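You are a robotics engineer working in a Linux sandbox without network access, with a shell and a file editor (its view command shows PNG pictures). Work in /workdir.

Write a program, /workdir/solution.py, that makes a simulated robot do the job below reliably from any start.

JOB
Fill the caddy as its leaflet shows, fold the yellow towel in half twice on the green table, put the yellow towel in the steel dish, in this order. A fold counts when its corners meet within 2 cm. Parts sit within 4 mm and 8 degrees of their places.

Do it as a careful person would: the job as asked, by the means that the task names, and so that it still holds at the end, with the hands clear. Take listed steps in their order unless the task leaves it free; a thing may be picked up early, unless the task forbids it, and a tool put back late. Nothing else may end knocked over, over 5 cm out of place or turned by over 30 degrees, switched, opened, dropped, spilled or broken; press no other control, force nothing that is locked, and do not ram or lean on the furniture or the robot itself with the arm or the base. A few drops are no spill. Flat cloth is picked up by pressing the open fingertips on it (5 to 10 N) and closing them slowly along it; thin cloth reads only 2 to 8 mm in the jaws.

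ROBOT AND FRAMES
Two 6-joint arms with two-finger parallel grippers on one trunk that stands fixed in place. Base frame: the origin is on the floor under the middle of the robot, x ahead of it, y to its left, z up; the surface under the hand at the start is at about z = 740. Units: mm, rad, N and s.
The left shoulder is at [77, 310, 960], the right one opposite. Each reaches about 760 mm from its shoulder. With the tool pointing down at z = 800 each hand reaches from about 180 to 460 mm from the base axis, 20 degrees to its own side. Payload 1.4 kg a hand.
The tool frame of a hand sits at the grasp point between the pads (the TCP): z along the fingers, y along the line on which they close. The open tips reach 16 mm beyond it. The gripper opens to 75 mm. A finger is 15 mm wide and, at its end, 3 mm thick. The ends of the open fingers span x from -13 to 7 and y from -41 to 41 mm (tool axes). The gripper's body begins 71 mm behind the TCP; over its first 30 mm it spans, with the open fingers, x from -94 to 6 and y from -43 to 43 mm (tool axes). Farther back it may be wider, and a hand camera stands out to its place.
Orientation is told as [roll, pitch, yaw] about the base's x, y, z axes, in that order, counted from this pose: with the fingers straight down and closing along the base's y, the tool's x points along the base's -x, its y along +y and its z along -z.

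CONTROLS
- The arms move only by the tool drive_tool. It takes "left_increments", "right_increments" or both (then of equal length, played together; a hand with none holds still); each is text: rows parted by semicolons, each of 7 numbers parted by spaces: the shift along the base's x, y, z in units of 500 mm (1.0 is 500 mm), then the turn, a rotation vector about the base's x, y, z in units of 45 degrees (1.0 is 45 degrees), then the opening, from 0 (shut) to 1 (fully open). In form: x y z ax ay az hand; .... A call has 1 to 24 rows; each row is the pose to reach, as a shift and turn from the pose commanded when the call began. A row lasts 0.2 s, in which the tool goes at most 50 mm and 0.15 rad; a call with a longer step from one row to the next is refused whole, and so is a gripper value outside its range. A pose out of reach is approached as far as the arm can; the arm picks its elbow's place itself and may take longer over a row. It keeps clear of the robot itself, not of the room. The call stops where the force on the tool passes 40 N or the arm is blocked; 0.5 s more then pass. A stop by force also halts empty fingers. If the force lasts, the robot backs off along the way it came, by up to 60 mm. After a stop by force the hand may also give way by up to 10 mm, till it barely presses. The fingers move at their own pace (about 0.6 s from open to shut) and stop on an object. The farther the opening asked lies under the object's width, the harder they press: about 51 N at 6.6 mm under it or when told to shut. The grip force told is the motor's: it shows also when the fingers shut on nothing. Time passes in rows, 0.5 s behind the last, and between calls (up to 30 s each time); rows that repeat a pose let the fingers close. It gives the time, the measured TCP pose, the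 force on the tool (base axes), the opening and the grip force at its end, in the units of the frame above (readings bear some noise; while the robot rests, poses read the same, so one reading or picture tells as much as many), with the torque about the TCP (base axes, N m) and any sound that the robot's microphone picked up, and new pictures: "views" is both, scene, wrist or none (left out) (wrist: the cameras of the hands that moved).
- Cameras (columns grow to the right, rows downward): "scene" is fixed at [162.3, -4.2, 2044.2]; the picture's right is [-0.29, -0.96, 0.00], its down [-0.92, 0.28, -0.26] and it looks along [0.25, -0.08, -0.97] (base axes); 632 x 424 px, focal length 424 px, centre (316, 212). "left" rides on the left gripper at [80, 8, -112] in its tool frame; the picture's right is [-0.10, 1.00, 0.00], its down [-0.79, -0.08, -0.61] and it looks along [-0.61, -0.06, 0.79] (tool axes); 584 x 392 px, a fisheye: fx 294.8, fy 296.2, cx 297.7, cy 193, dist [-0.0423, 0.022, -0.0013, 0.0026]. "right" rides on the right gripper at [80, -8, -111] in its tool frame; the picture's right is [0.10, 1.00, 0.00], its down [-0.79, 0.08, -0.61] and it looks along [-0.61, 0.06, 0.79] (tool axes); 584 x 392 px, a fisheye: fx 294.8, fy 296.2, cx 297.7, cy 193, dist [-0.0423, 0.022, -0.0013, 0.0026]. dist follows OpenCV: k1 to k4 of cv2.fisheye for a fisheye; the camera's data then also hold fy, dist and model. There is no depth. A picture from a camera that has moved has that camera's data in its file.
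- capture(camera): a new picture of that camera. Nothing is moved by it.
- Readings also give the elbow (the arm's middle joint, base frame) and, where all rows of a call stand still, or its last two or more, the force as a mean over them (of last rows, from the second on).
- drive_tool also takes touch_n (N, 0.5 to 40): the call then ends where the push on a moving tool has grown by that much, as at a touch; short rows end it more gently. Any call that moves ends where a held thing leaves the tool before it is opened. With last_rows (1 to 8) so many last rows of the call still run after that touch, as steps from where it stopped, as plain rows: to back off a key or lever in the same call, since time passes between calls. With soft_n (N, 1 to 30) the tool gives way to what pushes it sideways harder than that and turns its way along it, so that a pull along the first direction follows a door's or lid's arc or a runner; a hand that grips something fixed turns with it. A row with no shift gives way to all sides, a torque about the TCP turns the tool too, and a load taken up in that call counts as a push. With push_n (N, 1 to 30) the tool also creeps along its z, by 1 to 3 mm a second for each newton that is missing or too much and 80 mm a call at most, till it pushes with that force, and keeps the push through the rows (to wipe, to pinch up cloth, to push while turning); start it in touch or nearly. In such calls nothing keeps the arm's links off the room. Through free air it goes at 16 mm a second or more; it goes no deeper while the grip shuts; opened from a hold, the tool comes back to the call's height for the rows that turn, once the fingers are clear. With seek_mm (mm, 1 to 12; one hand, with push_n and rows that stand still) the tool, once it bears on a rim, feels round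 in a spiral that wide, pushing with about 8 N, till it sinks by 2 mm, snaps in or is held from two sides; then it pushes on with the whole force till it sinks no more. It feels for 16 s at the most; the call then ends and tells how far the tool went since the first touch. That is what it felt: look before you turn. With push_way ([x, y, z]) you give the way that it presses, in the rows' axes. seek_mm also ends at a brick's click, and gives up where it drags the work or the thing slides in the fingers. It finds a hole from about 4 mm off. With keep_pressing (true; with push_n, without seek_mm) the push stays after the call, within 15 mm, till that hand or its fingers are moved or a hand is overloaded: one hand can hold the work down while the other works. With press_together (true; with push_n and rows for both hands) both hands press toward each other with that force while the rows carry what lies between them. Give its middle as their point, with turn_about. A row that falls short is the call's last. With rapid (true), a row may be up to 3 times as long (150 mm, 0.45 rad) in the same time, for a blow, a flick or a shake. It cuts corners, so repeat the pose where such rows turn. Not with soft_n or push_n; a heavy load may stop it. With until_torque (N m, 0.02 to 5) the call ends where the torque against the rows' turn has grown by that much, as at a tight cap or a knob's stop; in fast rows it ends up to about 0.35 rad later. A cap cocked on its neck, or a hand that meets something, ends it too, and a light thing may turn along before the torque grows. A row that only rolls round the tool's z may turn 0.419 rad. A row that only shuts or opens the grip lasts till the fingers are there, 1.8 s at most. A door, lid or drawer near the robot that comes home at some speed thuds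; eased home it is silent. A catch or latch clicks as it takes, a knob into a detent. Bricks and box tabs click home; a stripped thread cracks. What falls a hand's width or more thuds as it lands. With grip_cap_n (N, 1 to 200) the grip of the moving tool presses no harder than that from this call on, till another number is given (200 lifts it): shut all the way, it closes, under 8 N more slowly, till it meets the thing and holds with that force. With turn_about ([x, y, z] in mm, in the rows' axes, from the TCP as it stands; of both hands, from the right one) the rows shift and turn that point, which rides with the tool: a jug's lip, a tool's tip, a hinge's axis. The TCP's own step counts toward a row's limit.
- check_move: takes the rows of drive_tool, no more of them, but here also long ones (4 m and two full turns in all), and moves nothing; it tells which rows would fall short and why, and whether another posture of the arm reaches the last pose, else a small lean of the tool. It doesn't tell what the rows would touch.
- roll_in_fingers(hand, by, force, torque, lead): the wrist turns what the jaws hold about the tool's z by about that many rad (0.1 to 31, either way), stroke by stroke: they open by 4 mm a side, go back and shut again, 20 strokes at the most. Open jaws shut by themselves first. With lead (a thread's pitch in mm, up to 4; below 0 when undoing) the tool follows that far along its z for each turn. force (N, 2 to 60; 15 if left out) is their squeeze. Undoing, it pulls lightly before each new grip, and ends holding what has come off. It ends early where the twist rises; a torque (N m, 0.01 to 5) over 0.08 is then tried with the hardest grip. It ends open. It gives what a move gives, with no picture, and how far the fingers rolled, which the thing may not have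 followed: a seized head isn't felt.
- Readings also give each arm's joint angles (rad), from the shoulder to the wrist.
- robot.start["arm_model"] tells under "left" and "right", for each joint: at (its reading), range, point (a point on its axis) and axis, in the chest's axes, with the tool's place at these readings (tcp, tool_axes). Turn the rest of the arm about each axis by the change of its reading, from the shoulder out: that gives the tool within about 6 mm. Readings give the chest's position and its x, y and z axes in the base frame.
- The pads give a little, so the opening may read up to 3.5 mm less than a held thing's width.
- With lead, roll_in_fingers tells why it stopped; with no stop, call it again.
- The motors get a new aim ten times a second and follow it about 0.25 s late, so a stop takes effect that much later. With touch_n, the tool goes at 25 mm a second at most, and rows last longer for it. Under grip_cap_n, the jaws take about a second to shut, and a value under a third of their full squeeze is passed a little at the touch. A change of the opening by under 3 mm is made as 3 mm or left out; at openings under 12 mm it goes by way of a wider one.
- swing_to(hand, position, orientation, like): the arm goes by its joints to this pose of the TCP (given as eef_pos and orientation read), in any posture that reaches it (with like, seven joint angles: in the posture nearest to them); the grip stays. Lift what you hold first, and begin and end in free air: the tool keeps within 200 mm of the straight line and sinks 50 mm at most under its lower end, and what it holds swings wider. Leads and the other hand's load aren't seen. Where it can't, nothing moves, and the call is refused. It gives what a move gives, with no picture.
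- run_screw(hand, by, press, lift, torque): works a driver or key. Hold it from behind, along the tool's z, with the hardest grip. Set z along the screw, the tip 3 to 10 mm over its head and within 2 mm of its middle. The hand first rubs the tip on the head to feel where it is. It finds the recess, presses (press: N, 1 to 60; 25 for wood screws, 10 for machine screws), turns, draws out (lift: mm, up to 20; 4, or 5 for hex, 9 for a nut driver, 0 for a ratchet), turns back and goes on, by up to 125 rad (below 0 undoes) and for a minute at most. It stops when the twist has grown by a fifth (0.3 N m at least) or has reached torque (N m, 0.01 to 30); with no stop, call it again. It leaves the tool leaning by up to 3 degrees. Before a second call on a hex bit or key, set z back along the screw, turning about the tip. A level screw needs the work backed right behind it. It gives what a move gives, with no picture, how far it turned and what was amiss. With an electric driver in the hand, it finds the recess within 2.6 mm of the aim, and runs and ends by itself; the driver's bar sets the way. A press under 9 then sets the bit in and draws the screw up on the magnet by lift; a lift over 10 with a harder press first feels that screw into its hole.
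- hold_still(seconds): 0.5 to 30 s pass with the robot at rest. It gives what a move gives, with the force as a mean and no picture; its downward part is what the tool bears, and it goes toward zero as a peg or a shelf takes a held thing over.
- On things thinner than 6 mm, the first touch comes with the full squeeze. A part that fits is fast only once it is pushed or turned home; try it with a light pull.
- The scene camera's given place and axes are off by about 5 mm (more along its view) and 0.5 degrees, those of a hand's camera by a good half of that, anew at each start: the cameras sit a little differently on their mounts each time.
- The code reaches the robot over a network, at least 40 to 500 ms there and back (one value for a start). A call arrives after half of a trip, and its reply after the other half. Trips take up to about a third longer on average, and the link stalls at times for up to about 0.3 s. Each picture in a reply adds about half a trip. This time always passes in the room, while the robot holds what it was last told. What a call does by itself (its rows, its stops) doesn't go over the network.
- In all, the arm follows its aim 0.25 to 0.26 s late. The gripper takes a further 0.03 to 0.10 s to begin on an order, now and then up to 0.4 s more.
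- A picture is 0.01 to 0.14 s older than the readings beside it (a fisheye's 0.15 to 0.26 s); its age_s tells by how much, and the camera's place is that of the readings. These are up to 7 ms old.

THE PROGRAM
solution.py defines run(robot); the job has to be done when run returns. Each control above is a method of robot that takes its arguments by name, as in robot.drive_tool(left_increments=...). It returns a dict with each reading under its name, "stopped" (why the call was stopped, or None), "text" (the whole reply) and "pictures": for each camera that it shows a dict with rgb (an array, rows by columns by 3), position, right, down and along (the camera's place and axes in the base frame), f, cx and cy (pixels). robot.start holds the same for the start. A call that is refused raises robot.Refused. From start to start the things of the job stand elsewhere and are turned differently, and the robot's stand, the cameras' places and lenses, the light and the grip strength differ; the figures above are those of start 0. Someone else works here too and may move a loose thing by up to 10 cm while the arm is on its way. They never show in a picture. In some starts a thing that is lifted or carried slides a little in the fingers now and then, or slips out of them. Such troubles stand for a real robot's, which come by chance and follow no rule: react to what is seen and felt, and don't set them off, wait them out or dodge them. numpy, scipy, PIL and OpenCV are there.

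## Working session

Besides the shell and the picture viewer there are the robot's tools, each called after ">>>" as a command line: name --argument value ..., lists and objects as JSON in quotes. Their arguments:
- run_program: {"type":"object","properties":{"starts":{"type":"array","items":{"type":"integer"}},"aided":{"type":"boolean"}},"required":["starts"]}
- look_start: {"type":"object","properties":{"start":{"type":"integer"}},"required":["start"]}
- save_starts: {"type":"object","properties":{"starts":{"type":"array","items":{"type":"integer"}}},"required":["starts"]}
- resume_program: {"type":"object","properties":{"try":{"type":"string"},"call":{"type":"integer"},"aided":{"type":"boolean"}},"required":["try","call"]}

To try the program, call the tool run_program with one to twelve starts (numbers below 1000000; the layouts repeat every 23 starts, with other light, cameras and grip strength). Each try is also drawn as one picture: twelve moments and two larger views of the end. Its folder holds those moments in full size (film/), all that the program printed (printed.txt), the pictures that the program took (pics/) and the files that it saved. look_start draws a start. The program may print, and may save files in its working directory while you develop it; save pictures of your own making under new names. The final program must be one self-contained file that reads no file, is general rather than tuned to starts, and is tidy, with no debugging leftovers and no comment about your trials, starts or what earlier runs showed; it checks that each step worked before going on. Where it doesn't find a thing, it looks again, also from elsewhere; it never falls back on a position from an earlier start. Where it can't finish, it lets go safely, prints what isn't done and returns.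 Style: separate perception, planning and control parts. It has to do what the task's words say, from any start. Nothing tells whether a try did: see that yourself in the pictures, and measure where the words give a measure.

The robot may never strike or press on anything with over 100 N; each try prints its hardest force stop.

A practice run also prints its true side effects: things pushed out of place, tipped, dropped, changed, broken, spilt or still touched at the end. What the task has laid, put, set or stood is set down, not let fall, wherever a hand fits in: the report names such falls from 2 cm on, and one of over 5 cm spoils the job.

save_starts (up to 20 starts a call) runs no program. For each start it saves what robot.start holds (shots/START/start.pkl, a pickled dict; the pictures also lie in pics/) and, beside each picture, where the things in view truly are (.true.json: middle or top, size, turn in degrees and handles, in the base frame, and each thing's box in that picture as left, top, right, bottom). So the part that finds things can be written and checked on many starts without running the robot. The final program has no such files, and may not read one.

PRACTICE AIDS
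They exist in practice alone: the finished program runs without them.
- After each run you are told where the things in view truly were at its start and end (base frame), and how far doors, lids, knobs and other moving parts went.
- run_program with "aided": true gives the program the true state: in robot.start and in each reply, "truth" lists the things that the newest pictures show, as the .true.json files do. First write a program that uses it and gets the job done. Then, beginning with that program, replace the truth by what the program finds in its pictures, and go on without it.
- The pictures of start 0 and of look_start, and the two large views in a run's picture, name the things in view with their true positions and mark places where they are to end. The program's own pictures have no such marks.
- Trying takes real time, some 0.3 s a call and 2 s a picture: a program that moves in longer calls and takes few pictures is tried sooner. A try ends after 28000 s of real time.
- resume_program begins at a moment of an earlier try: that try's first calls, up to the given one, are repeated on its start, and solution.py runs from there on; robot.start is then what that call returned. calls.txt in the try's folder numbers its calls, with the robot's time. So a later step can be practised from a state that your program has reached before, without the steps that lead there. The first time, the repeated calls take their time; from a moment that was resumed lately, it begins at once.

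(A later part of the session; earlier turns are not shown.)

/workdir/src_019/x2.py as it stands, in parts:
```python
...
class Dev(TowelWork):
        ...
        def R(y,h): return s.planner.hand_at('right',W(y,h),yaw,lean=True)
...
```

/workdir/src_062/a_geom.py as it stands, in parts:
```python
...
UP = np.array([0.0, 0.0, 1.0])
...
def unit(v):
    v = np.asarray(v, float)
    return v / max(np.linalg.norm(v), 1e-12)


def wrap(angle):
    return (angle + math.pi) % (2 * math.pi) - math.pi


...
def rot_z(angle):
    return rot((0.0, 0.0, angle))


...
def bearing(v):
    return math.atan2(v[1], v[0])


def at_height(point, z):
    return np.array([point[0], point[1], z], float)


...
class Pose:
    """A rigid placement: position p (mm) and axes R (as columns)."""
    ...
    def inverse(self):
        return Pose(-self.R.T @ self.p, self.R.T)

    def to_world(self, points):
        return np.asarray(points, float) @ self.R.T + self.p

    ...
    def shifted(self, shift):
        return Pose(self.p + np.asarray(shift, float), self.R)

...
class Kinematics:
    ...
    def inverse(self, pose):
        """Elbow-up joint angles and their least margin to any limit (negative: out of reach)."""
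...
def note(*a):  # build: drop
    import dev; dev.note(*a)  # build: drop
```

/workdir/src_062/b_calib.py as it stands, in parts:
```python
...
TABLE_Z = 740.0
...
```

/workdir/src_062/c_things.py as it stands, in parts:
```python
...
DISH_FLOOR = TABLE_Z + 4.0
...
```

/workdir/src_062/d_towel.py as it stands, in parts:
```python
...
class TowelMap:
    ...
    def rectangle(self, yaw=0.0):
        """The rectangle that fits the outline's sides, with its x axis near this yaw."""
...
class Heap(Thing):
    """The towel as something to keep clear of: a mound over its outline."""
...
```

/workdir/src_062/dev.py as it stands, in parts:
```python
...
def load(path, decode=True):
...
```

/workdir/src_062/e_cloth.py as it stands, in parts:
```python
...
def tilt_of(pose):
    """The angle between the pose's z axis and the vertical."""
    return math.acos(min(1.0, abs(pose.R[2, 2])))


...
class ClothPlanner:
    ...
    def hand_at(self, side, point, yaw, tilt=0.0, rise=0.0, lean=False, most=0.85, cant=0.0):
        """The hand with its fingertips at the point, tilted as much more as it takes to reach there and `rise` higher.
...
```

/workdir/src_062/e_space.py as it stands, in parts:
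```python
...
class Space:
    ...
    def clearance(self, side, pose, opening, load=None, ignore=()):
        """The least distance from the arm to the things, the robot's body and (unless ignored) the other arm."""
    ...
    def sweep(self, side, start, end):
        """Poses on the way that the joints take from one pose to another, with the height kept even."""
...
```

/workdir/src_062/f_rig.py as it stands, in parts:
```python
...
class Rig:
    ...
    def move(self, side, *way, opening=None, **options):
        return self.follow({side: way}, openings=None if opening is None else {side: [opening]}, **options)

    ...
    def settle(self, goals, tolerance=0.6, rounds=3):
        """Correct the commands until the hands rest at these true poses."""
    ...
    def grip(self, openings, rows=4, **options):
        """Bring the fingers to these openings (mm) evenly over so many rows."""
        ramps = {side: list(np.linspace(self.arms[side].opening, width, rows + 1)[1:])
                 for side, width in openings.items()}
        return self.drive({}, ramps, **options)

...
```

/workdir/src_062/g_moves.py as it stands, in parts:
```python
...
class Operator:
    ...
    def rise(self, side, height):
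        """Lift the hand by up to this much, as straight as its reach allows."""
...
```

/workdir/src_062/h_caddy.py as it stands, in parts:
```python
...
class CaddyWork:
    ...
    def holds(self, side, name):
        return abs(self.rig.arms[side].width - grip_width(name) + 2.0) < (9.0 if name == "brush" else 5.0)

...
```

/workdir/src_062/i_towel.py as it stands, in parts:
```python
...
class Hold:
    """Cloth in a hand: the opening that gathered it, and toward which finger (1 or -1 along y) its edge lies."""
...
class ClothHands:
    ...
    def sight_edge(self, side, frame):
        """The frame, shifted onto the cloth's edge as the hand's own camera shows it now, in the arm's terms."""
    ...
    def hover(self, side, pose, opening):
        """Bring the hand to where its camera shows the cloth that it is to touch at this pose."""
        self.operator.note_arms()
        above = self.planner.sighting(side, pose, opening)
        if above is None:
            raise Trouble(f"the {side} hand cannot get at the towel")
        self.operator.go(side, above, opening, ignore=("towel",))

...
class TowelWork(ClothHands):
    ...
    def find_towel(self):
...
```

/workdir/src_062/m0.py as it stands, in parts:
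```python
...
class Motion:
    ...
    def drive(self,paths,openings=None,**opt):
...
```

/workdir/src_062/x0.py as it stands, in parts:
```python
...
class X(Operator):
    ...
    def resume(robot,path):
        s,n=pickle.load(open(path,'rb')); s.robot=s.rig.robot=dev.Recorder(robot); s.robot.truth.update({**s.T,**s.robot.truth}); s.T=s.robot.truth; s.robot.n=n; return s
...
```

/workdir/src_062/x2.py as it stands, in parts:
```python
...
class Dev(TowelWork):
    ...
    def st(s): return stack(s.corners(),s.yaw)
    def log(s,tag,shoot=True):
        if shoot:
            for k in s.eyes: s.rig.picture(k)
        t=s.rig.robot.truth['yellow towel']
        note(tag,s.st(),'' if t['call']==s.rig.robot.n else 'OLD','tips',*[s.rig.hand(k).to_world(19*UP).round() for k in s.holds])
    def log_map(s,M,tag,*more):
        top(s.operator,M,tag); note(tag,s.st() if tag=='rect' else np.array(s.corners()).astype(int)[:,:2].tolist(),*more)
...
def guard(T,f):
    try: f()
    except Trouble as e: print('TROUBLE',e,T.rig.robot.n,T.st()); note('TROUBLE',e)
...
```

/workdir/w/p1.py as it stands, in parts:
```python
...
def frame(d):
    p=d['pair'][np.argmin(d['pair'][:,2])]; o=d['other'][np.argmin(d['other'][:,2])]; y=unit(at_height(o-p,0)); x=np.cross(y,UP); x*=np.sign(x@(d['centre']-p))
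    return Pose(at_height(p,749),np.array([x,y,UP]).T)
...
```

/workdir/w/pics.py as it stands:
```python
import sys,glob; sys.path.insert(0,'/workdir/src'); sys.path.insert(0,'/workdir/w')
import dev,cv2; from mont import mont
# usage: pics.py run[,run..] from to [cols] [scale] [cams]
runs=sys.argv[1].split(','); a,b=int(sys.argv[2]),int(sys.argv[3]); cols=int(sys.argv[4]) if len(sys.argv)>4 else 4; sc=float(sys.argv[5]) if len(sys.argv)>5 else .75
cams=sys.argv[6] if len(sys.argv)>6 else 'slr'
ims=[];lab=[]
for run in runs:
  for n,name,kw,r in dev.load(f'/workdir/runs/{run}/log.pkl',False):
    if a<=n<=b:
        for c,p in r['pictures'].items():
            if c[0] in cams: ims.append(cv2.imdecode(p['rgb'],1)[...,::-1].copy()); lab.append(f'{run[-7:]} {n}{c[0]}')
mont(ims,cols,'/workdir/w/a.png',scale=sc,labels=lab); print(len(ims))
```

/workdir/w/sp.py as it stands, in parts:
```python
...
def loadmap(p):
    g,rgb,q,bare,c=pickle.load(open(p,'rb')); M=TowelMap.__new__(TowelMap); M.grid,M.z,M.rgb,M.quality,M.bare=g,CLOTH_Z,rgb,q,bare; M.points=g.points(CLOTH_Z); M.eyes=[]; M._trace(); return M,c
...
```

View /workdir/w/a.png

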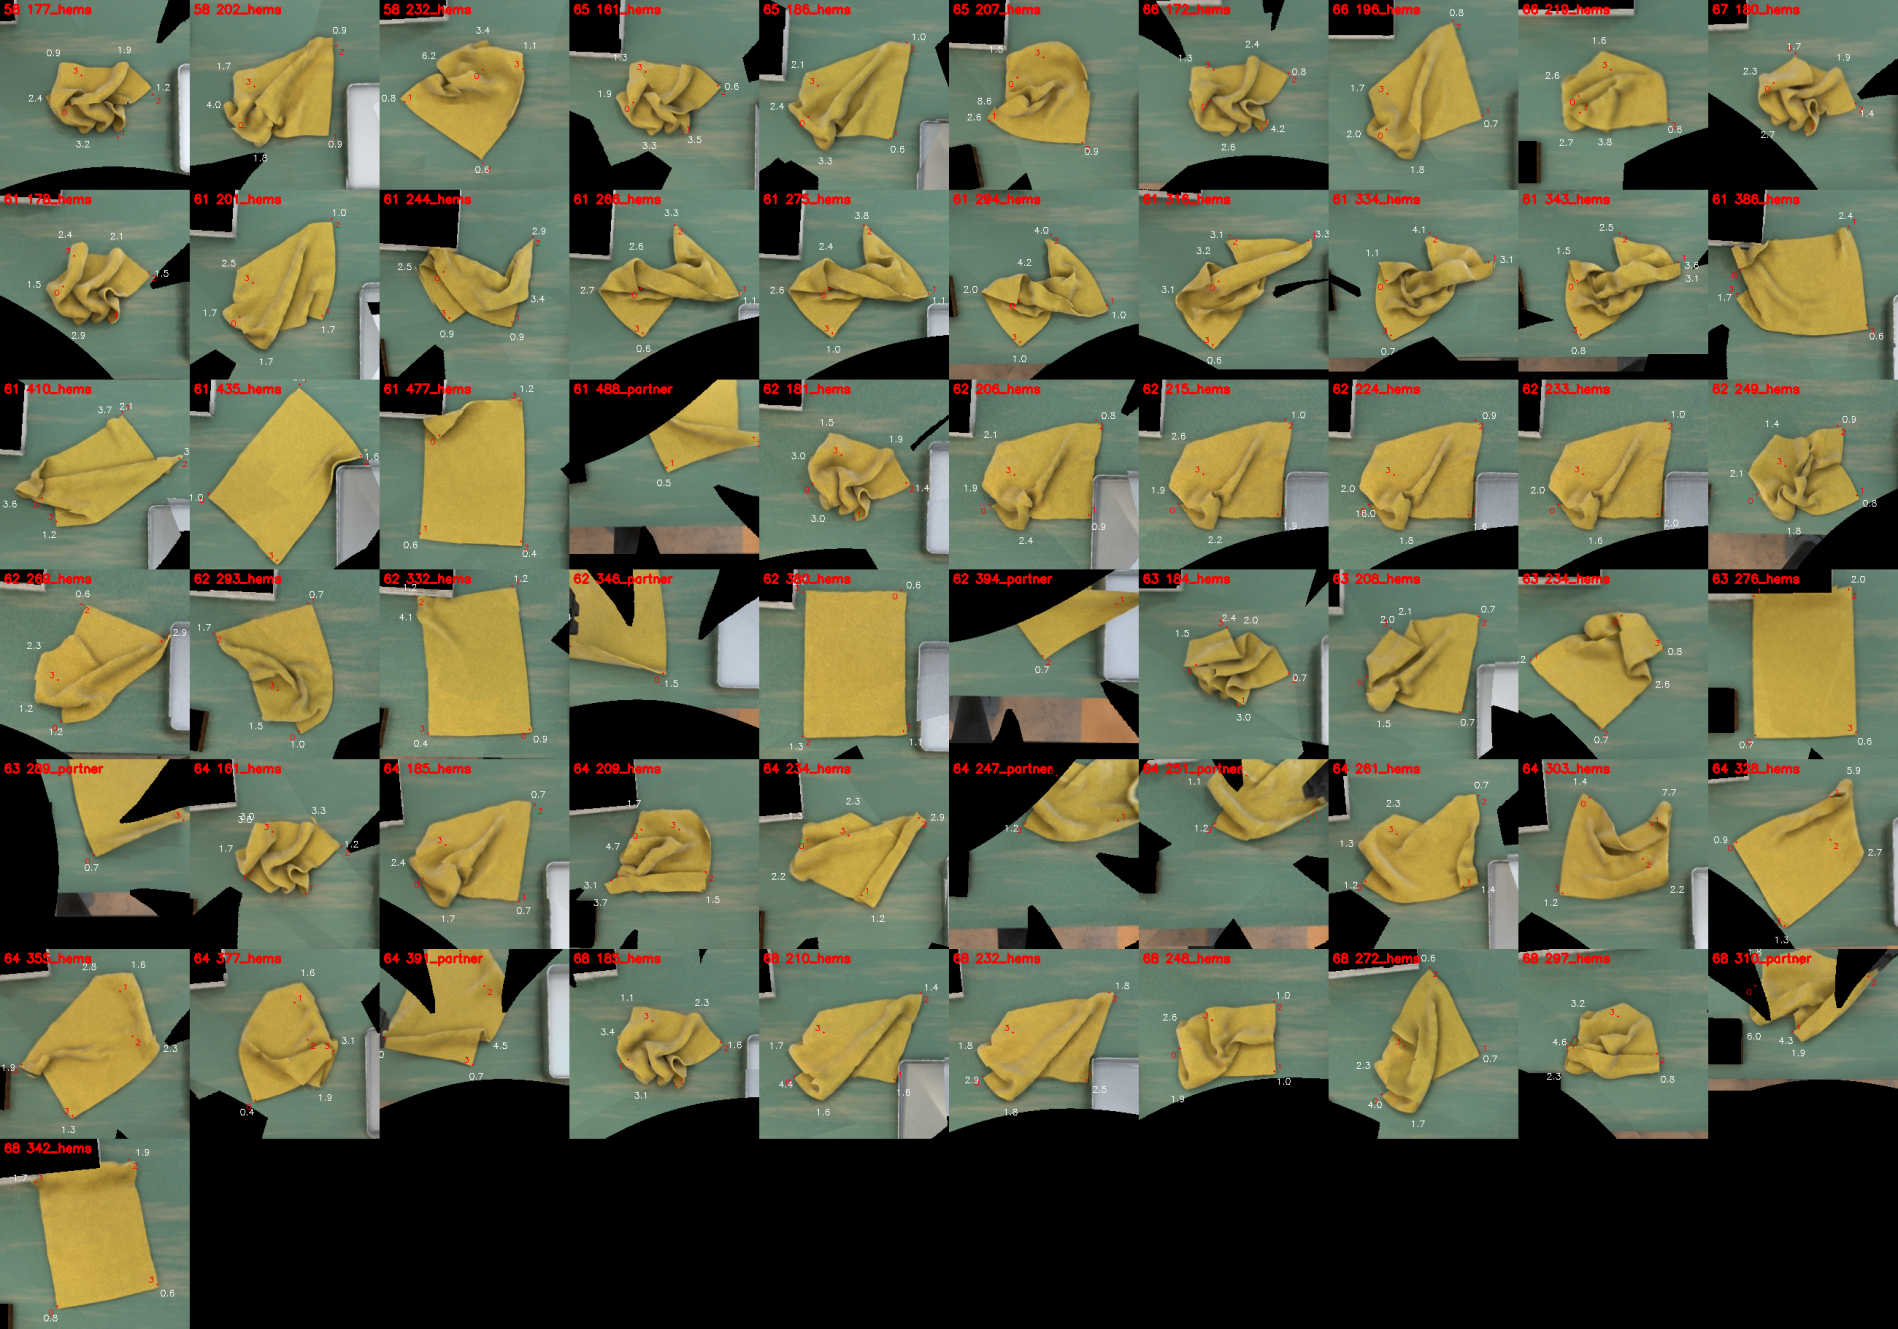

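```bash
cd /workdir; grep -n "def hand_axes" -A6 src/a_geom.py; grep -n "DISH" src/b_calib.py src/c_things.py | head; cat > src/x11.py <<'E'
"""dev-only: stow experiments"""
from x2 import *
def edge_frame(folded,which,along=0.):
    hx,hy=folded.size/2
    p,yaw={'spine':((along,hy,0),-math.pi/2),'hem':((-hx,along,0),0.),'far':((hx,along,0),math.pi),'open':((along,-hy,0),math.pi/2)}[which]
    f=folded.frame@Pose(p,rot_z(yaw)); return Pose(at_height(f.p,TABLE_Z),f.R),2*(hy if which in('spine','open') else hx)
def plan(T,folded,which,along=0.,sense=1.,cant=.6,opening=52.,turn=0.,shift=8.,lay_cant=None,end_z=10.,skew=0.):
    C=T.planner; edge,length=edge_frame(folded,which,along); lay_cant=cant if lay_cant is None else lay_cant
    def hand(frame,x,z,c,lean=False):
        yaw=bearing(frame.R[:,0])+sense*math.pi/2
        P=C.hand_at('right',frame.to_world((x,0.,z)),yaw,cant=-sense*c,most=.6) if not lean else C.hand_at('right',frame.to_world((x,0.,z)),yaw,lean=True,most=.6)
        return P
    depth=opening*math.cos(cant)-4.; hang=length-depth+4
    first=hand(edge,opening/2*math.cos(cant),3+(opening/2+2.5)*math.sin(cant),cant)
    slide=edge.R@np.array([depth-opening/2*math.cos(cant),0,end_z-(3+(opening/2+2.5)*math.sin(cant))])
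    up=[hand(edge,length-hang*a,hang*h+10,c*cant) for a,h,c in ((.95,.3,.9),(.7,.7,.5),(.3,1.1,.1),(.2,1.1+55/hang,0))]
    dish=T.scene.things['dish'].pose; floor=Pose(at_height(dish.p,DISH_FLOOR),rot_z(wrap(2*bearing(dish.R[:,0]))/2+turn))
    goal=floor@(Pose(at_height(folded.frame.p,TABLE_Z),folded.frame.R).inverse()@edge); goal=goal.shifted(shift*goal.R[:,0])
    stops=[(-55/hang,1+60/hang,0),(-55/hang,1+12/hang,0),(.12,1+10/hang,.1),(.45,.82,.4),(.75,.52,.7),(.98,.22,1),(1.06,end_z/hang,1)]
    way=[hand(goal@Pose((depth,0,0),rot_z(skew*(1-min(max(a,0),1)))),hang*(1-a),hang*h,c*lay_cant) for a,h,c in stops]
    print('tilts',[P and round(tilt_of(P),2) for P in [first]+up+way],'clear',[P and round(T.space.clearance('right',P,o,ignore=('towel','arm','dish'))) for P,o in ((first,opening),(way[-1],40))])
    return edge,first,slide,up,goal,way,opening
def do(T,edge,first,slide,up,goal,way,opening):
    rig=T.rig; shares=np.linspace(0,1,9)[1:]
    T.hover('right',first,opening); pose=first.shifted(T.sight_edge('right',edge).p-edge.p-2*edge.R[:,0])
    rig.move('right',pose.shifted(8*(UP-edge.R[:,0])),pose,step=20.); rig.settle({'right':pose},1.,2); T.log('down')
    if not rig.drive({'right':[rig.arms['right'].aim.shifted(s*slide) for s in shares]},{'right':list(opening*(1-shares))}): rig.grip({'right':0.},2)
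    T.holds['right']=Hold(opening,0.); note('width',rig.arms['right'].width); T.log('pinched')
    rig.move('right',*up,step=18.,rest=2); note('width',rig.arms['right'].width); T.log('lifted')
    rig.move('right',*T.space.sweep('right',up[-1],way[0]),way[1],step=25.,rest=2); T.log('over')
    rig.move('right',*way[2:4],step=14.); T.log('half')
    rig.move('right',*way[4:],step=14.); T.log('laid')
    arm,hand=rig.arms['right'],rig.hand('right'); upward=np.sign(hand.R[2,1])*hand.R[:,1]; away=unit(-goal.R[:,0]+.45*UP)
    steps=((14,0),(20,0),(26,0),(32,4),(38,10),(42,20),(42,32),(42,45)); T.holds={}
    rig.drive({'right':[arm.aim.shifted(max(w-28,0)/2*upward+b*away) for w,b in steps]},{'right':[float(w) for w,_ in steps]})
    T.operator.rise('right',90.); T.log('out'); print('END',T.st())
    T.stowed=True; T.scene.things['towel'].middle=T.scene.things['dish'].pose.p; M=T.find_towel(); f=M.rectangle(); T.log_map(M,'rect',f.frame.p,f.size,f.stray)
def begin(robot,run,tag):
    op,T=resume(robot,f'/workdir/runs/{run}/state_{tag}.pkl'); print('START',T.st())
    from sp import loadmap; import glob; os.chdir(HERE[0])
    p=[p for p in sorted(glob.glob(f'/workdir/runs/{run}/map_*.pkl')) if int(p[-7:-4])>int(tag[1:])][0]
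    M=loadmap(p)[0]; op.scene.things['towel']=Heap(M); return T,M.rectangle(T.yaw)
HERE=[os.getcwd()]
import sys; sys.path.insert(0,'/workdir/w')
E
cat > /tmp/t.py <<'E'
import sys,os; sys.path.insert(0,'/workdir/w'); os.chdir('/tmp/rp')
from sp import *; import x11
for s,tag in ((67,334),(65,306),(58,384),(68,445),(62,546)):
    run=f'/workdir/runs/062_start{s}'; op,n,truth,T=pickle.load(open(f'{run}/state_r{tag}.pkl','rb')); M=loadmap(f'{run}/map_{tag+4}.pkl')[0]; f=M.rectangle(T.yaw); print(s)
    for k in (dict(which='spine',sense=1.),dict(which='hem',sense=1.),dict(which='hem',sense=-1.),dict(which='far',sense=1.,cant=.3),dict(which='far',sense=-1.,cant=.3)): print(k,end=' '); x11.plan(T,f,**k)
E
python /tmp/t.py
```

```text
61:def hand_axes(yaw, tilt=0.0, lean=0.0):
62-    """Tool axes: fingers down, camera looking along `yaw`, tips tilted that way and leant to its left."""
63-    return rot_z(yaw) @ rot((lean, 0.0, 0.0)) @ rot((0.0, -tilt, 0.0)) @ FINGERS_DOWN
64-
65-
66-class Pose:
67-    """A rigid placement: position p (mm) and axes R (as columns)."""
src/c_things.py:299:DISH_HALF = np.array([142.5, 107.5, 15.0])
src/c_things.py:300:DISH_FLOOR = TABLE_Z + 4.0
src/c_things.py:342:    points = grid.points(TABLE_Z + 2 * DISH_HALF[2])
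src/c_things.py:344:    score, pose = search_slab(layer, grid, np.radians(np.arange(-90.0, 90.0, 2.0)), DISH_HALF[:2], lambda local: True)
src/c_things.py:345:    return Block.box(pose.shifted(DISH_HALF[2] * UP), DISH_HALF) if score > 0.3 else None
67
{'which': 'spine', 'sense': 1.0} tilts [0.62, 0.55, 0.3, 0.06, 0.0, 0.35, 0.25, 0.06, 0.24, 0.42, 0.6, 0.6] clear [60, 55]
{'which': 'hem', 'sense': 1.0} tilts [0.6, 0.54, 0.3, 0.06, 0.45, None, None, 0.16, 0.42, 0.64, 0.79, 0.82] clear [15, 4]
{'which': 'hem', 'sense': -1.0} tilts [0.82, 0.63, 0.39, 0.06, 0.25, None, None, 0.21, 0.24, 0.42, 0.6, 0.6] clear [9, 42]
{'which': 'far', 'sense': 1.0, 'cant': 0.3} tilts [0.3, 0.27, 0.15, 0.25, 0.3, 0.0, 0.0, 0.03, 0.12, 0.21, 0.33, 0.36] clear [74, 77]
{'which': 'far', 'sense': -1.0, 'cant': 0.3} tilts [0.32, 0.27, 0.15, 0.03, 0.0, None, None, None, 0.46, 0.33, 0.3, 0.3] clear [75, 73]
65
{'which': 'spine', 'sense': 1.0} tilts [0.6, 0.54, 0.3, 0.06, 0.0, 0.0, 0.0, 0.06, 0.24, 0.42, 0.6, 0.6] clear [60, 55]
{'which': 'hem', 'sense': 1.0} tilts [0.6, 0.54, 0.3, 0.06, None, None, None, 0.06, 0.24, 0.42, 0.6, 0.68] clear [15, 23]
{'which': 'hem', 'sense': -1.0} tilts [0.6, 0.54, 0.3, 0.06, None, None, None, 0.06, 0.24, 0.42, 0.6, 0.6] clear [21, 21]
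{'which': 'far', 'sense': 1.0, 'cant': 0.3} tilts [0.36, 0.27, 0.15, 0.03, 0.0, 0.0, 0.0, 0.03, 0.12, 0.21, 0.3, 0.3] clear [57, 77]
{'which': 'far', 'sense': -1.0, 'cant': 0.3} tilts [0.58, 0.33, 0.15, 0.03, 0.05, 0.05, 0.0, 0.03, 0.12, 0.21, 0.3, 0.3] clear [67, 77]
58
{'which': 'spine', 'sense': 1.0} tilts [0.64, 0.57, 0.3, 0.06, 0.15, None, None, 0.4, 0.25, 0.42, 0.6, 0.6] clear [60, 55]
{'which': 'hem', 'sense': 1.0} tilts [0.6, 0.54, 0.3, 0.45, None, None, None, None, None, None, None, None] clear [56, None]
{'which': 'hem', 'sense': -1.0} tilts [0.6, 0.54, 0.3, 0.26, None, None, None, None, 0.26, 0.42, 0.6, 0.6] clear [39, 55]
{'which': 'far', 'sense': 1.0, 'cant': 0.3} tilts [None, None, 0.21, 0.03, 0.35, 0.2, 0.05, 0.15, 0.28, 0.49, None, None] clear [None, None]
{'which': 'far', 'sense': -1.0, 'cant': 0.3} tilts [None, None, 0.38, 0.1, 0.45, None, None, None, None, None, None, None] clear [None, None]
68
{'which': 'spine', 'sense': 1.0} tilts [0.68, 0.59, 0.3, 0.06, 0.0, 0.35, 0.25, 0.06, 0.24, 0.42, 0.6, 0.6] clear [58, 55]
{'which': 'hem', 'sense': 1.0} tilts [0.6, 0.54, 0.3, 0.08, 0.45, None, None, 0.08, 0.34, 0.57, 0.76, 0.79] clear [29, 8]
{'which': 'hem', 'sense': -1.0} tilts [None, None, None, 0.55, 0.45, None, None, 0.26, 0.24, 0.42, 0.6, 0.6] clear [None, 43]
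{'which': 'far', 'sense': 1.0, 'cant': 0.3} tilts [0.39, 0.44, None, None, None, 0.0, 0.0, 0.03, 0.12, 0.21, 0.36, 0.39] clear [52, 77]
{'which': 'far', 'sense': -1.0, 'cant': 0.3} tilts [0.39, 0.29, 0.15, 0.03, 0.1, None, None, None, 0.37, 0.26, 0.3, 0.3] clear [74, 77]
62
{'which': 'spine', 'sense': 1.0} tilts [0.62, 0.54, 0.3, 0.06, 0.0, 0.15, 0.05, 0.06, 0.24, 0.42, 0.6, 0.6] clear [60, 55]
{'which': 'hem', 'sense': 1.0} tilts [0.6, 0.54, 0.3, 0.06, 0.4, None, None, 0.06, 0.24, 0.42, 0.6, 0.6] clear [9, 29]
{'which': 'hem', 'sense': -1.0} tilts [0.82, 0.75, 0.54, 0.31, 0.25, None, None, 0.16, 0.24, 0.42, 0.6, 0.6] clear [9, 55]
{'which': 'far', 'sense': 1.0, 'cant': 0.3} tilts [0.32, 0.33, 0.33, 0.5, 0.55, 0.0, 0.0, 0.03, 0.12, 0.21, 0.33, 0.39] clear [66, 77]
{'which': 'far', 'sense': -1.0, 'cant': 0.3} tilts [0.3, 0.27, 0.15, 0.03, 0.0, 0.0, 0.0, 0.03, 0.12, 0.21, 0.3, 0.3] clear [75, 77]
```

```bash
cd /workdir; cat > solution.py <<'E'
import sys; sys.path.insert(0,'/workdir/src')
from x11 import *
def run(robot):
    T,f=begin(robot,'062_start67','r334')
    guard(T,lambda: do(T,*plan(T,f,'spine')))
E
```

```text
(no output)
```

>>> resume_program --try "062_start67" --call 334 --aided true

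```text
start 67: the program ran to its end; ended at 546 s after 0 calls; force stops 0; side effects: none; picture: runs/063_start67/film.png
truly, at the start (base frame, mm): wooden caddy middle [292.0, 138.0, 752.0], turned -81.0 degrees; lather bowl middle [388.0, 316.0, 761.0], turned 86.0 degrees; lather brush middle [448.0, 121.0, 785.0], turned 49.0 degrees; wax stick middle [407.0, 28.0, 768.0], turned 94.0 degrees; aftershave flask middle [590.0, 125.0, 785.0], turned 165.0 degrees; talc shaker middle [536.0, 60.0, 777.0], turned -19.0 degrees; beard oil middle [608.0, 265.0, 772.0], turned -174.0 degrees; soap cake middle [510.0, 186.0, 753.0], turned -7.0 degrees; bowl lid middle [531.0, 268.0, 753.0], turned -59.0 degrees; yellow towel middle [463.0, -144.0, 759.0], its own corners [[495.0, -80.0, 743.0], [361.0, -169.0, 752.0], [439.0, -304.0, 743.0], [578.0, -139.0, 745.0]], 33% lying open; green table top [560.0, -150.0, 740.0], turned -90.0 degrees; steel dish top [395.0, -535.0, 744.0], turned -90.0 degrees; steel dish middle [395.0, -535.0, 755.0], turned -90.0 degrees
truly, at the end (base frame, mm): wooden caddy middle [299.0, 266.0, 752.0], turned -91.0 degrees; lather bowl middle [288.0, 332.0, 768.0], turned 42.0 degrees; lather brush middle [319.0, 269.0, 792.0], turned 16.0 degrees; wax stick middle [270.0, 270.0, 775.0], turned 106.0 degrees; aftershave flask middle [316.0, 223.0, 792.0], turned 139.0 degrees; talc shaker middle [281.0, 180.0, 784.0], turned -50.0 degrees; beard oil middle [264.0, 226.0, 779.0], turned 103.0 degrees; soap cake middle [288.0, 331.0, 764.0], turned -17.0 degrees; bowl lid middle [288.0, 332.0, 796.0], turned -91.0 degrees; yellow towel middle [395.0, -128.0, 752.0], its own corners [[304.0, -179.0, 768.0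], [298.0, -193.0, 753.0], [302.0, -193.0, 747.0], [296.0, -189.0, 744.0]], 27% lying open; green table top [560.0, -150.0, 740.0], turned -90.0 degrees; steel dish top [395.0, -535.0, 744.0], turned -90.0 degrees; caddy leaflet middle [744.0, 201.0, 873.0], turned -88.0 degrees; steel dish middle [395.0, -535.0, 755.0], turned -90.0 degrees
START four 3210[296,-189,744] [6,-4,3] [2,-4,9] [8,10,24] max 15
tilts [0.62, 0.55, 0.3, 0.06, 0.0, 0.35, 0.25, 0.06, 0.24, 0.42, 0.6, 0.6] clear [60, 55]
TROUBLE the right hand cannot get at the towel 334 four 3210[296,-189,744] [6,-4,3] [2,-4,9] [8,10,24] max 15
```

```bash
cd /workdir; python - <<'E'
import sys; sys.path.insert(0,'w'); from sub import sub
sub('x11.py',"T.hover('right',first,opening); pose=","T.hover('right',T.planner.hand_at('right',edge.to_world((20.,0,25.)),bearing(-first.R[:,0]),rise=45.),opening); pose=",
"rig.move('right',pose.shifted(8*(UP-edge.R[:,0])),pose,step=20.)","rig.move('right',pose.shifted(30*UP-8*edge.R[:,0]),pose.shifted(8*(UP-edge.R[:,0])),pose,step=20.)")
E
cat > w/d.sh <<'E'
#!/bin/bash
# last run's dbg, compact
r=$(ls -d /workdir/runs/* | tail -1); sed 's/array//g; s/  */ /g' $r/dbg.txt | grep -v "saved\|renew" | cut -c1-170; python /workdir/w/pics.py $(basename $r) 0 9999 ${1:-4} ${2:-0.75} ${3:-right}
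E
chmod +x w/d.sh
```

```text
(no output)
```

>>> resume_program --try "062_start67" --call 334 --aided true

```text
start 67: the program ran to its end; ended at 546 s after 0 calls; force stops 0; side effects: none; picture: runs/064_start67/film.png
truly, at the start (base frame, mm): wooden caddy middle [292.0, 138.0, 752.0], turned -81.0 degrees; lather bowl middle [388.0, 316.0, 761.0], turned 86.0 degrees; lather brush middle [448.0, 121.0, 785.0], turned 49.0 degrees; wax stick middle [407.0, 28.0, 768.0], turned 94.0 degrees; aftershave flask middle [590.0, 125.0, 785.0], turned 165.0 degrees; talc shaker middle [536.0, 60.0, 777.0], turned -19.0 degrees; beard oil middle [608.0, 265.0, 772.0], turned -174.0 degrees; soap cake middle [510.0, 186.0, 753.0], turned -7.0 degrees; bowl lid middle [531.0, 268.0, 753.0], turned -59.0 degrees; yellow towel middle [463.0, -144.0, 759.0], its own corners [[495.0, -80.0, 743.0], [361.0, -169.0, 752.0], [439.0, -304.0, 743.0], [578.0, -139.0, 745.0]], 33% lying open; green table top [560.0, -150.0, 740.0], turned -90.0 degrees; steel dish top [395.0, -535.0, 744.0], turned -90.0 degrees; steel dish middle [395.0, -535.0, 755.0], turned -90.0 degrees
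truly, at the end (base frame, mm): wooden caddy middle [299.0, 266.0, 752.0], turned -91.0 degrees; lather bowl middle [288.0, 332.0, 768.0], turned 42.0 degrees; lather brush middle [319.0, 269.0, 792.0], turned 16.0 degrees; wax stick middle [270.0, 270.0, 775.0], turned 106.0 degrees; aftershave flask middle [316.0, 223.0, 792.0], turned 139.0 degrees; talc shaker middle [281.0, 180.0, 784.0], turned -50.0 degrees; beard oil middle [264.0, 226.0, 779.0], turned 103.0 degrees; bowl lid middle [288.0, 332.0, 796.0], turned -91.0 degrees; yellow towel middle [395.0, -128.0, 752.0], its own corners [[304.0, -179.0, 768.0], [298.0, -193.0, 753.0], [302.0, -193.0, 747.0], [296.0, -189.0, 744.0]], 27% lying open; green table top [560.0, -150.0, 740.0], turned -90.0 degrees; steel dish top [395.0, -535.0, 744.0], turned -90.0 degrees; caddy leaflet middle [744.0, 201.0, 873.0], turned -88.0 degrees; steel dish middle [395.0, -535.0, 755.0], turned -90.0 degrees
START four 3210[296,-189,744] [6,-4,3] [2,-4,9] [8,10,24] max 15
tilts [0.62, 0.55, 0.3, 0.06, 0.0, 0.35, 0.25, 0.06, 0.24, 0.42, 0.6, 0.6] clear [60, 55]
TROUBLE the right hand cannot get at the towel 334 four 3210[296,-189,744] [6,-4,3] [2,-4,9] [8,10,24] max 15
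```

```bash
cd /workdir; w/d.sh
```

```text
334 TROUBLE the right hand cannot get at the towel
1
```

View /workdir/w/a.png

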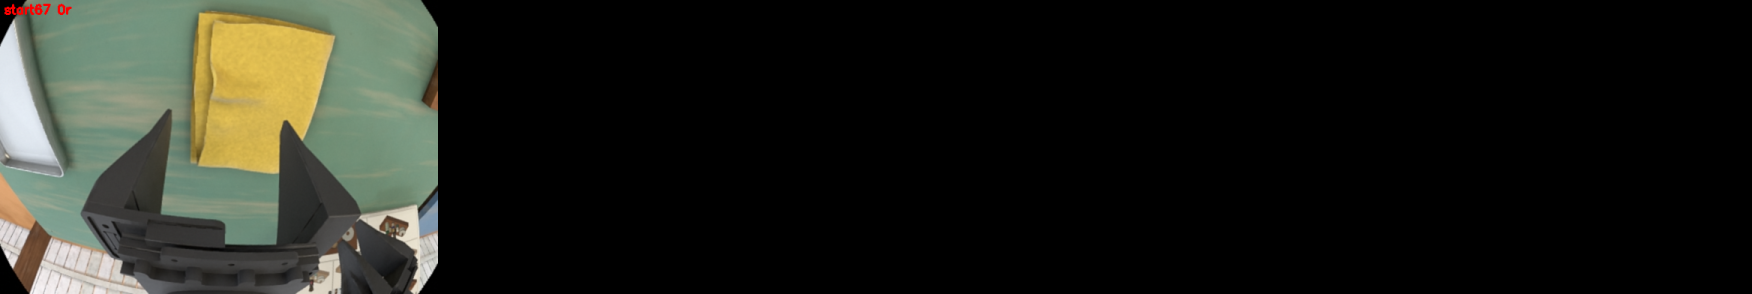

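```bash
cd /workdir; cat solution.py; cat src/x11.py; wc -l src/*.py; cat w/d.sh
```

```text
import sys; sys.path.insert(0,'/workdir/src')
from x11 import *
def run(robot):
    T,f=begin(robot,'062_start67','r334')
    guard(T,lambda: do(T,*plan(T,f,'spine')))
"""dev-only: stow experiments"""
from x2 import *
def edge_frame(folded,which,along=0.):
    hx,hy=folded.size/2
    p,yaw={'spine':((along,hy,0),-math.pi/2),'hem':((-hx,along,0),0.),'far':((hx,along,0),math.pi),'open':((along,-hy,0),math.pi/2)}[which]
    f=folded.frame@Pose(p,rot_z(yaw)); return Pose(at_height(f.p,TABLE_Z),f.R),2*(hy if which in('spine','open') else hx)
def plan(T,folded,which,along=0.,sense=1.,cant=.6,opening=52.,turn=0.,shift=8.,lay_cant=None,end_z=10.,skew=0.):
    C=T.planner; edge,length=edge_frame(folded,which,along); lay_cant=cant if lay_cant is None else lay_cant
    def hand(frame,x,z,c,lean=False):
        yaw=bearing(frame.R[:,0])+sense*math.pi/2
        P=C.hand_at('right',frame.to_world((x,0.,z)),yaw,cant=-sense*c,most=.6) if not lean else C.hand_at('right',frame.to_world((x,0.,z)),yaw,lean=True,most=.6)
        return P
    depth=opening*math.cos(cant)-4.; hang=length-depth+4
    first=hand(edge,opening/2*math.cos(cant),3+(opening/2+2.5)*math.sin(cant),cant)
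    slide=edge.R@np.array([depth-opening/2*math.cos(cant),0,end_z-(3+(opening/2+2.5)*math.sin(cant))])
    up=[hand(edge,length-hang*a,hang*h+10,c*cant) for a,h,c in ((.95,.3,.9),(.7,.7,.5),(.3,1.1,.1),(.2,1.1+55/hang,0))]
    dish=T.scene.things['dish'].pose; floor=Pose(at_height(dish.p,DISH_FLOOR),rot_z(wrap(2*bearing(dish.R[:,0]))/2+turn))
    goal=floor@(Pose(at_height(folded.frame.p,TABLE_Z),folded.frame.R).inverse()@edge); goal=goal.shifted(shift*goal.R[:,0])
    stops=[(-55/hang,1+60/hang,0),(-55/hang,1+12/hang,0),(.12,1+10/hang,.1),(.45,.82,.4),(.75,.52,.7),(.98,.22,1),(1.06,end_z/hang,1)]
    way=[hand(goal@Pose((depth,0,0),rot_z(skew*(1-min(max(a,0),1)))),hang*(1-a),hang*h,c*lay_cant) for a,h,c in stops]
    print('tilts',[P and round(tilt_of(P),2) for P in [first]+up+way],'clear',[P and round(T.space.clearance('right',P,o,ignore=('towel','arm','dish'))) for P,o in ((first,opening),(way[-1],40))])
    return edge,first,slide,up,goal,way,opening
def do(T,edge,first,slide,up,goal,way,opening):
    rig=T.rig; shares=np.linspace(0,1,9)[1:]
    T.hover('right',T.planner.hand_at('right',edge.to_world((20.,0,25.)),bearing(-first.R[:,0]),rise=45.),opening); pose=first.shifted(T.sight_edge('right',edge).p-edge.p-2*edge.R[:,0])
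    rig.move('right',pose.shifted(30*UP-8*edge.R[:,0]),pose.shifted(8*(UP-edge.R[:,0])),pose,step=20.); rig.settle({'right':pose},1.,2); T.log('down')
    if not rig.drive({'right':[rig.arms['right'].aim.shifted(s*slide) for s in shares]},{'right':list(opening*(1-shares))}): rig.grip({'right':0.},2)
    T.holds['right']=Hold(opening,0.); note('width',rig.arms['right'].width); T.log('pinched')
    rig.move('right',*up,step=18.,rest=2); note('width',rig.arms['right'].width); T.log('lifted')
    rig.move('right',*T.space.sweep('right',up[-1],way[0]),way[1],step=25.,rest=2); T.log('over')
    rig.move('right',*way[2:4],step=14.); T.log('half')
    rig.move('right',*way[4:],step=14.); T.log('laid')
    arm,hand=rig.arms['right'],rig.hand('right'); upward=np.sign(hand.R[2,1])*hand.R[:,1]; away=unit(-goal.R[:,0]+.45*UP)
    steps=((14,0),(20,0),(26,0),(32,4),(38,10),(42,20),(42,32),(42,45)); T.holds={}
    rig.drive({'right':[arm.aim.shifted(max(w-28,0)/2*upward+b*away) for w,b in steps]},{'right':[float(w) for w,_ in steps]})
    T.operator.rise('right',90.); T.log('out'); print('END',T.st())
    T.stowed=True; T.scene.things['towel'].middle=T.scene.things['dish'].pose.p; M=T.find_towel(); f=M.rectangle(); T.log_map(M,'rect',f.frame.p,f.size,f.stray)
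def begin(robot,run,tag):
    op,T=resume(robot,f'/workdir/runs/{run}/state_{tag}.pkl'); print('START',T.st())
    from sp import loadmap; import glob; os.chdir(HERE[0])
    p=[p for p in sorted(glob.glob(f'/workdir/runs/{run}/map_*.pkl')) if int(p[-7:-4])>int(tag[1:])][0]
    M=loadmap(p)[0]; op.scene.things['towel']=Heap(M); return T,M.rectangle(T.yaw)
HERE=[os.getcwd()]
import sys; sys.path.insert(0,'/workdir/w')
   218 src/a_geom.py
   502 src/b_calib.py
   359 src/c_things.py
   143 src/d_scene.py
   274 src/d_towel.py
    36 src/dev.py
   497 src/e_cloth.py
   172 src/e_space.py
   179 src/e_transfer.py
   163 src/f_rig.py
   107 src/g_moves.py
   342 src/h_caddy.py
   558 src/i_towel.py
    51 src/j_job.py
    46 src/m0.py
   101 src/x0.py
    51 src/x1.py
    44 src/x11.py
    63 src/x2.py
  3906 total
#!/bin/bash
# last run's dbg, compact
r=$(ls -d /workdir/runs/* | tail -1); sed 's/array//g; s/  */ /g' $r/dbg.txt | grep -v "saved\|renew" | cut -c1-170; python /workdir/w/pics.py $(basename $r) 0 9999 ${1:-4} ${2:-0.75} ${3:-right}
```

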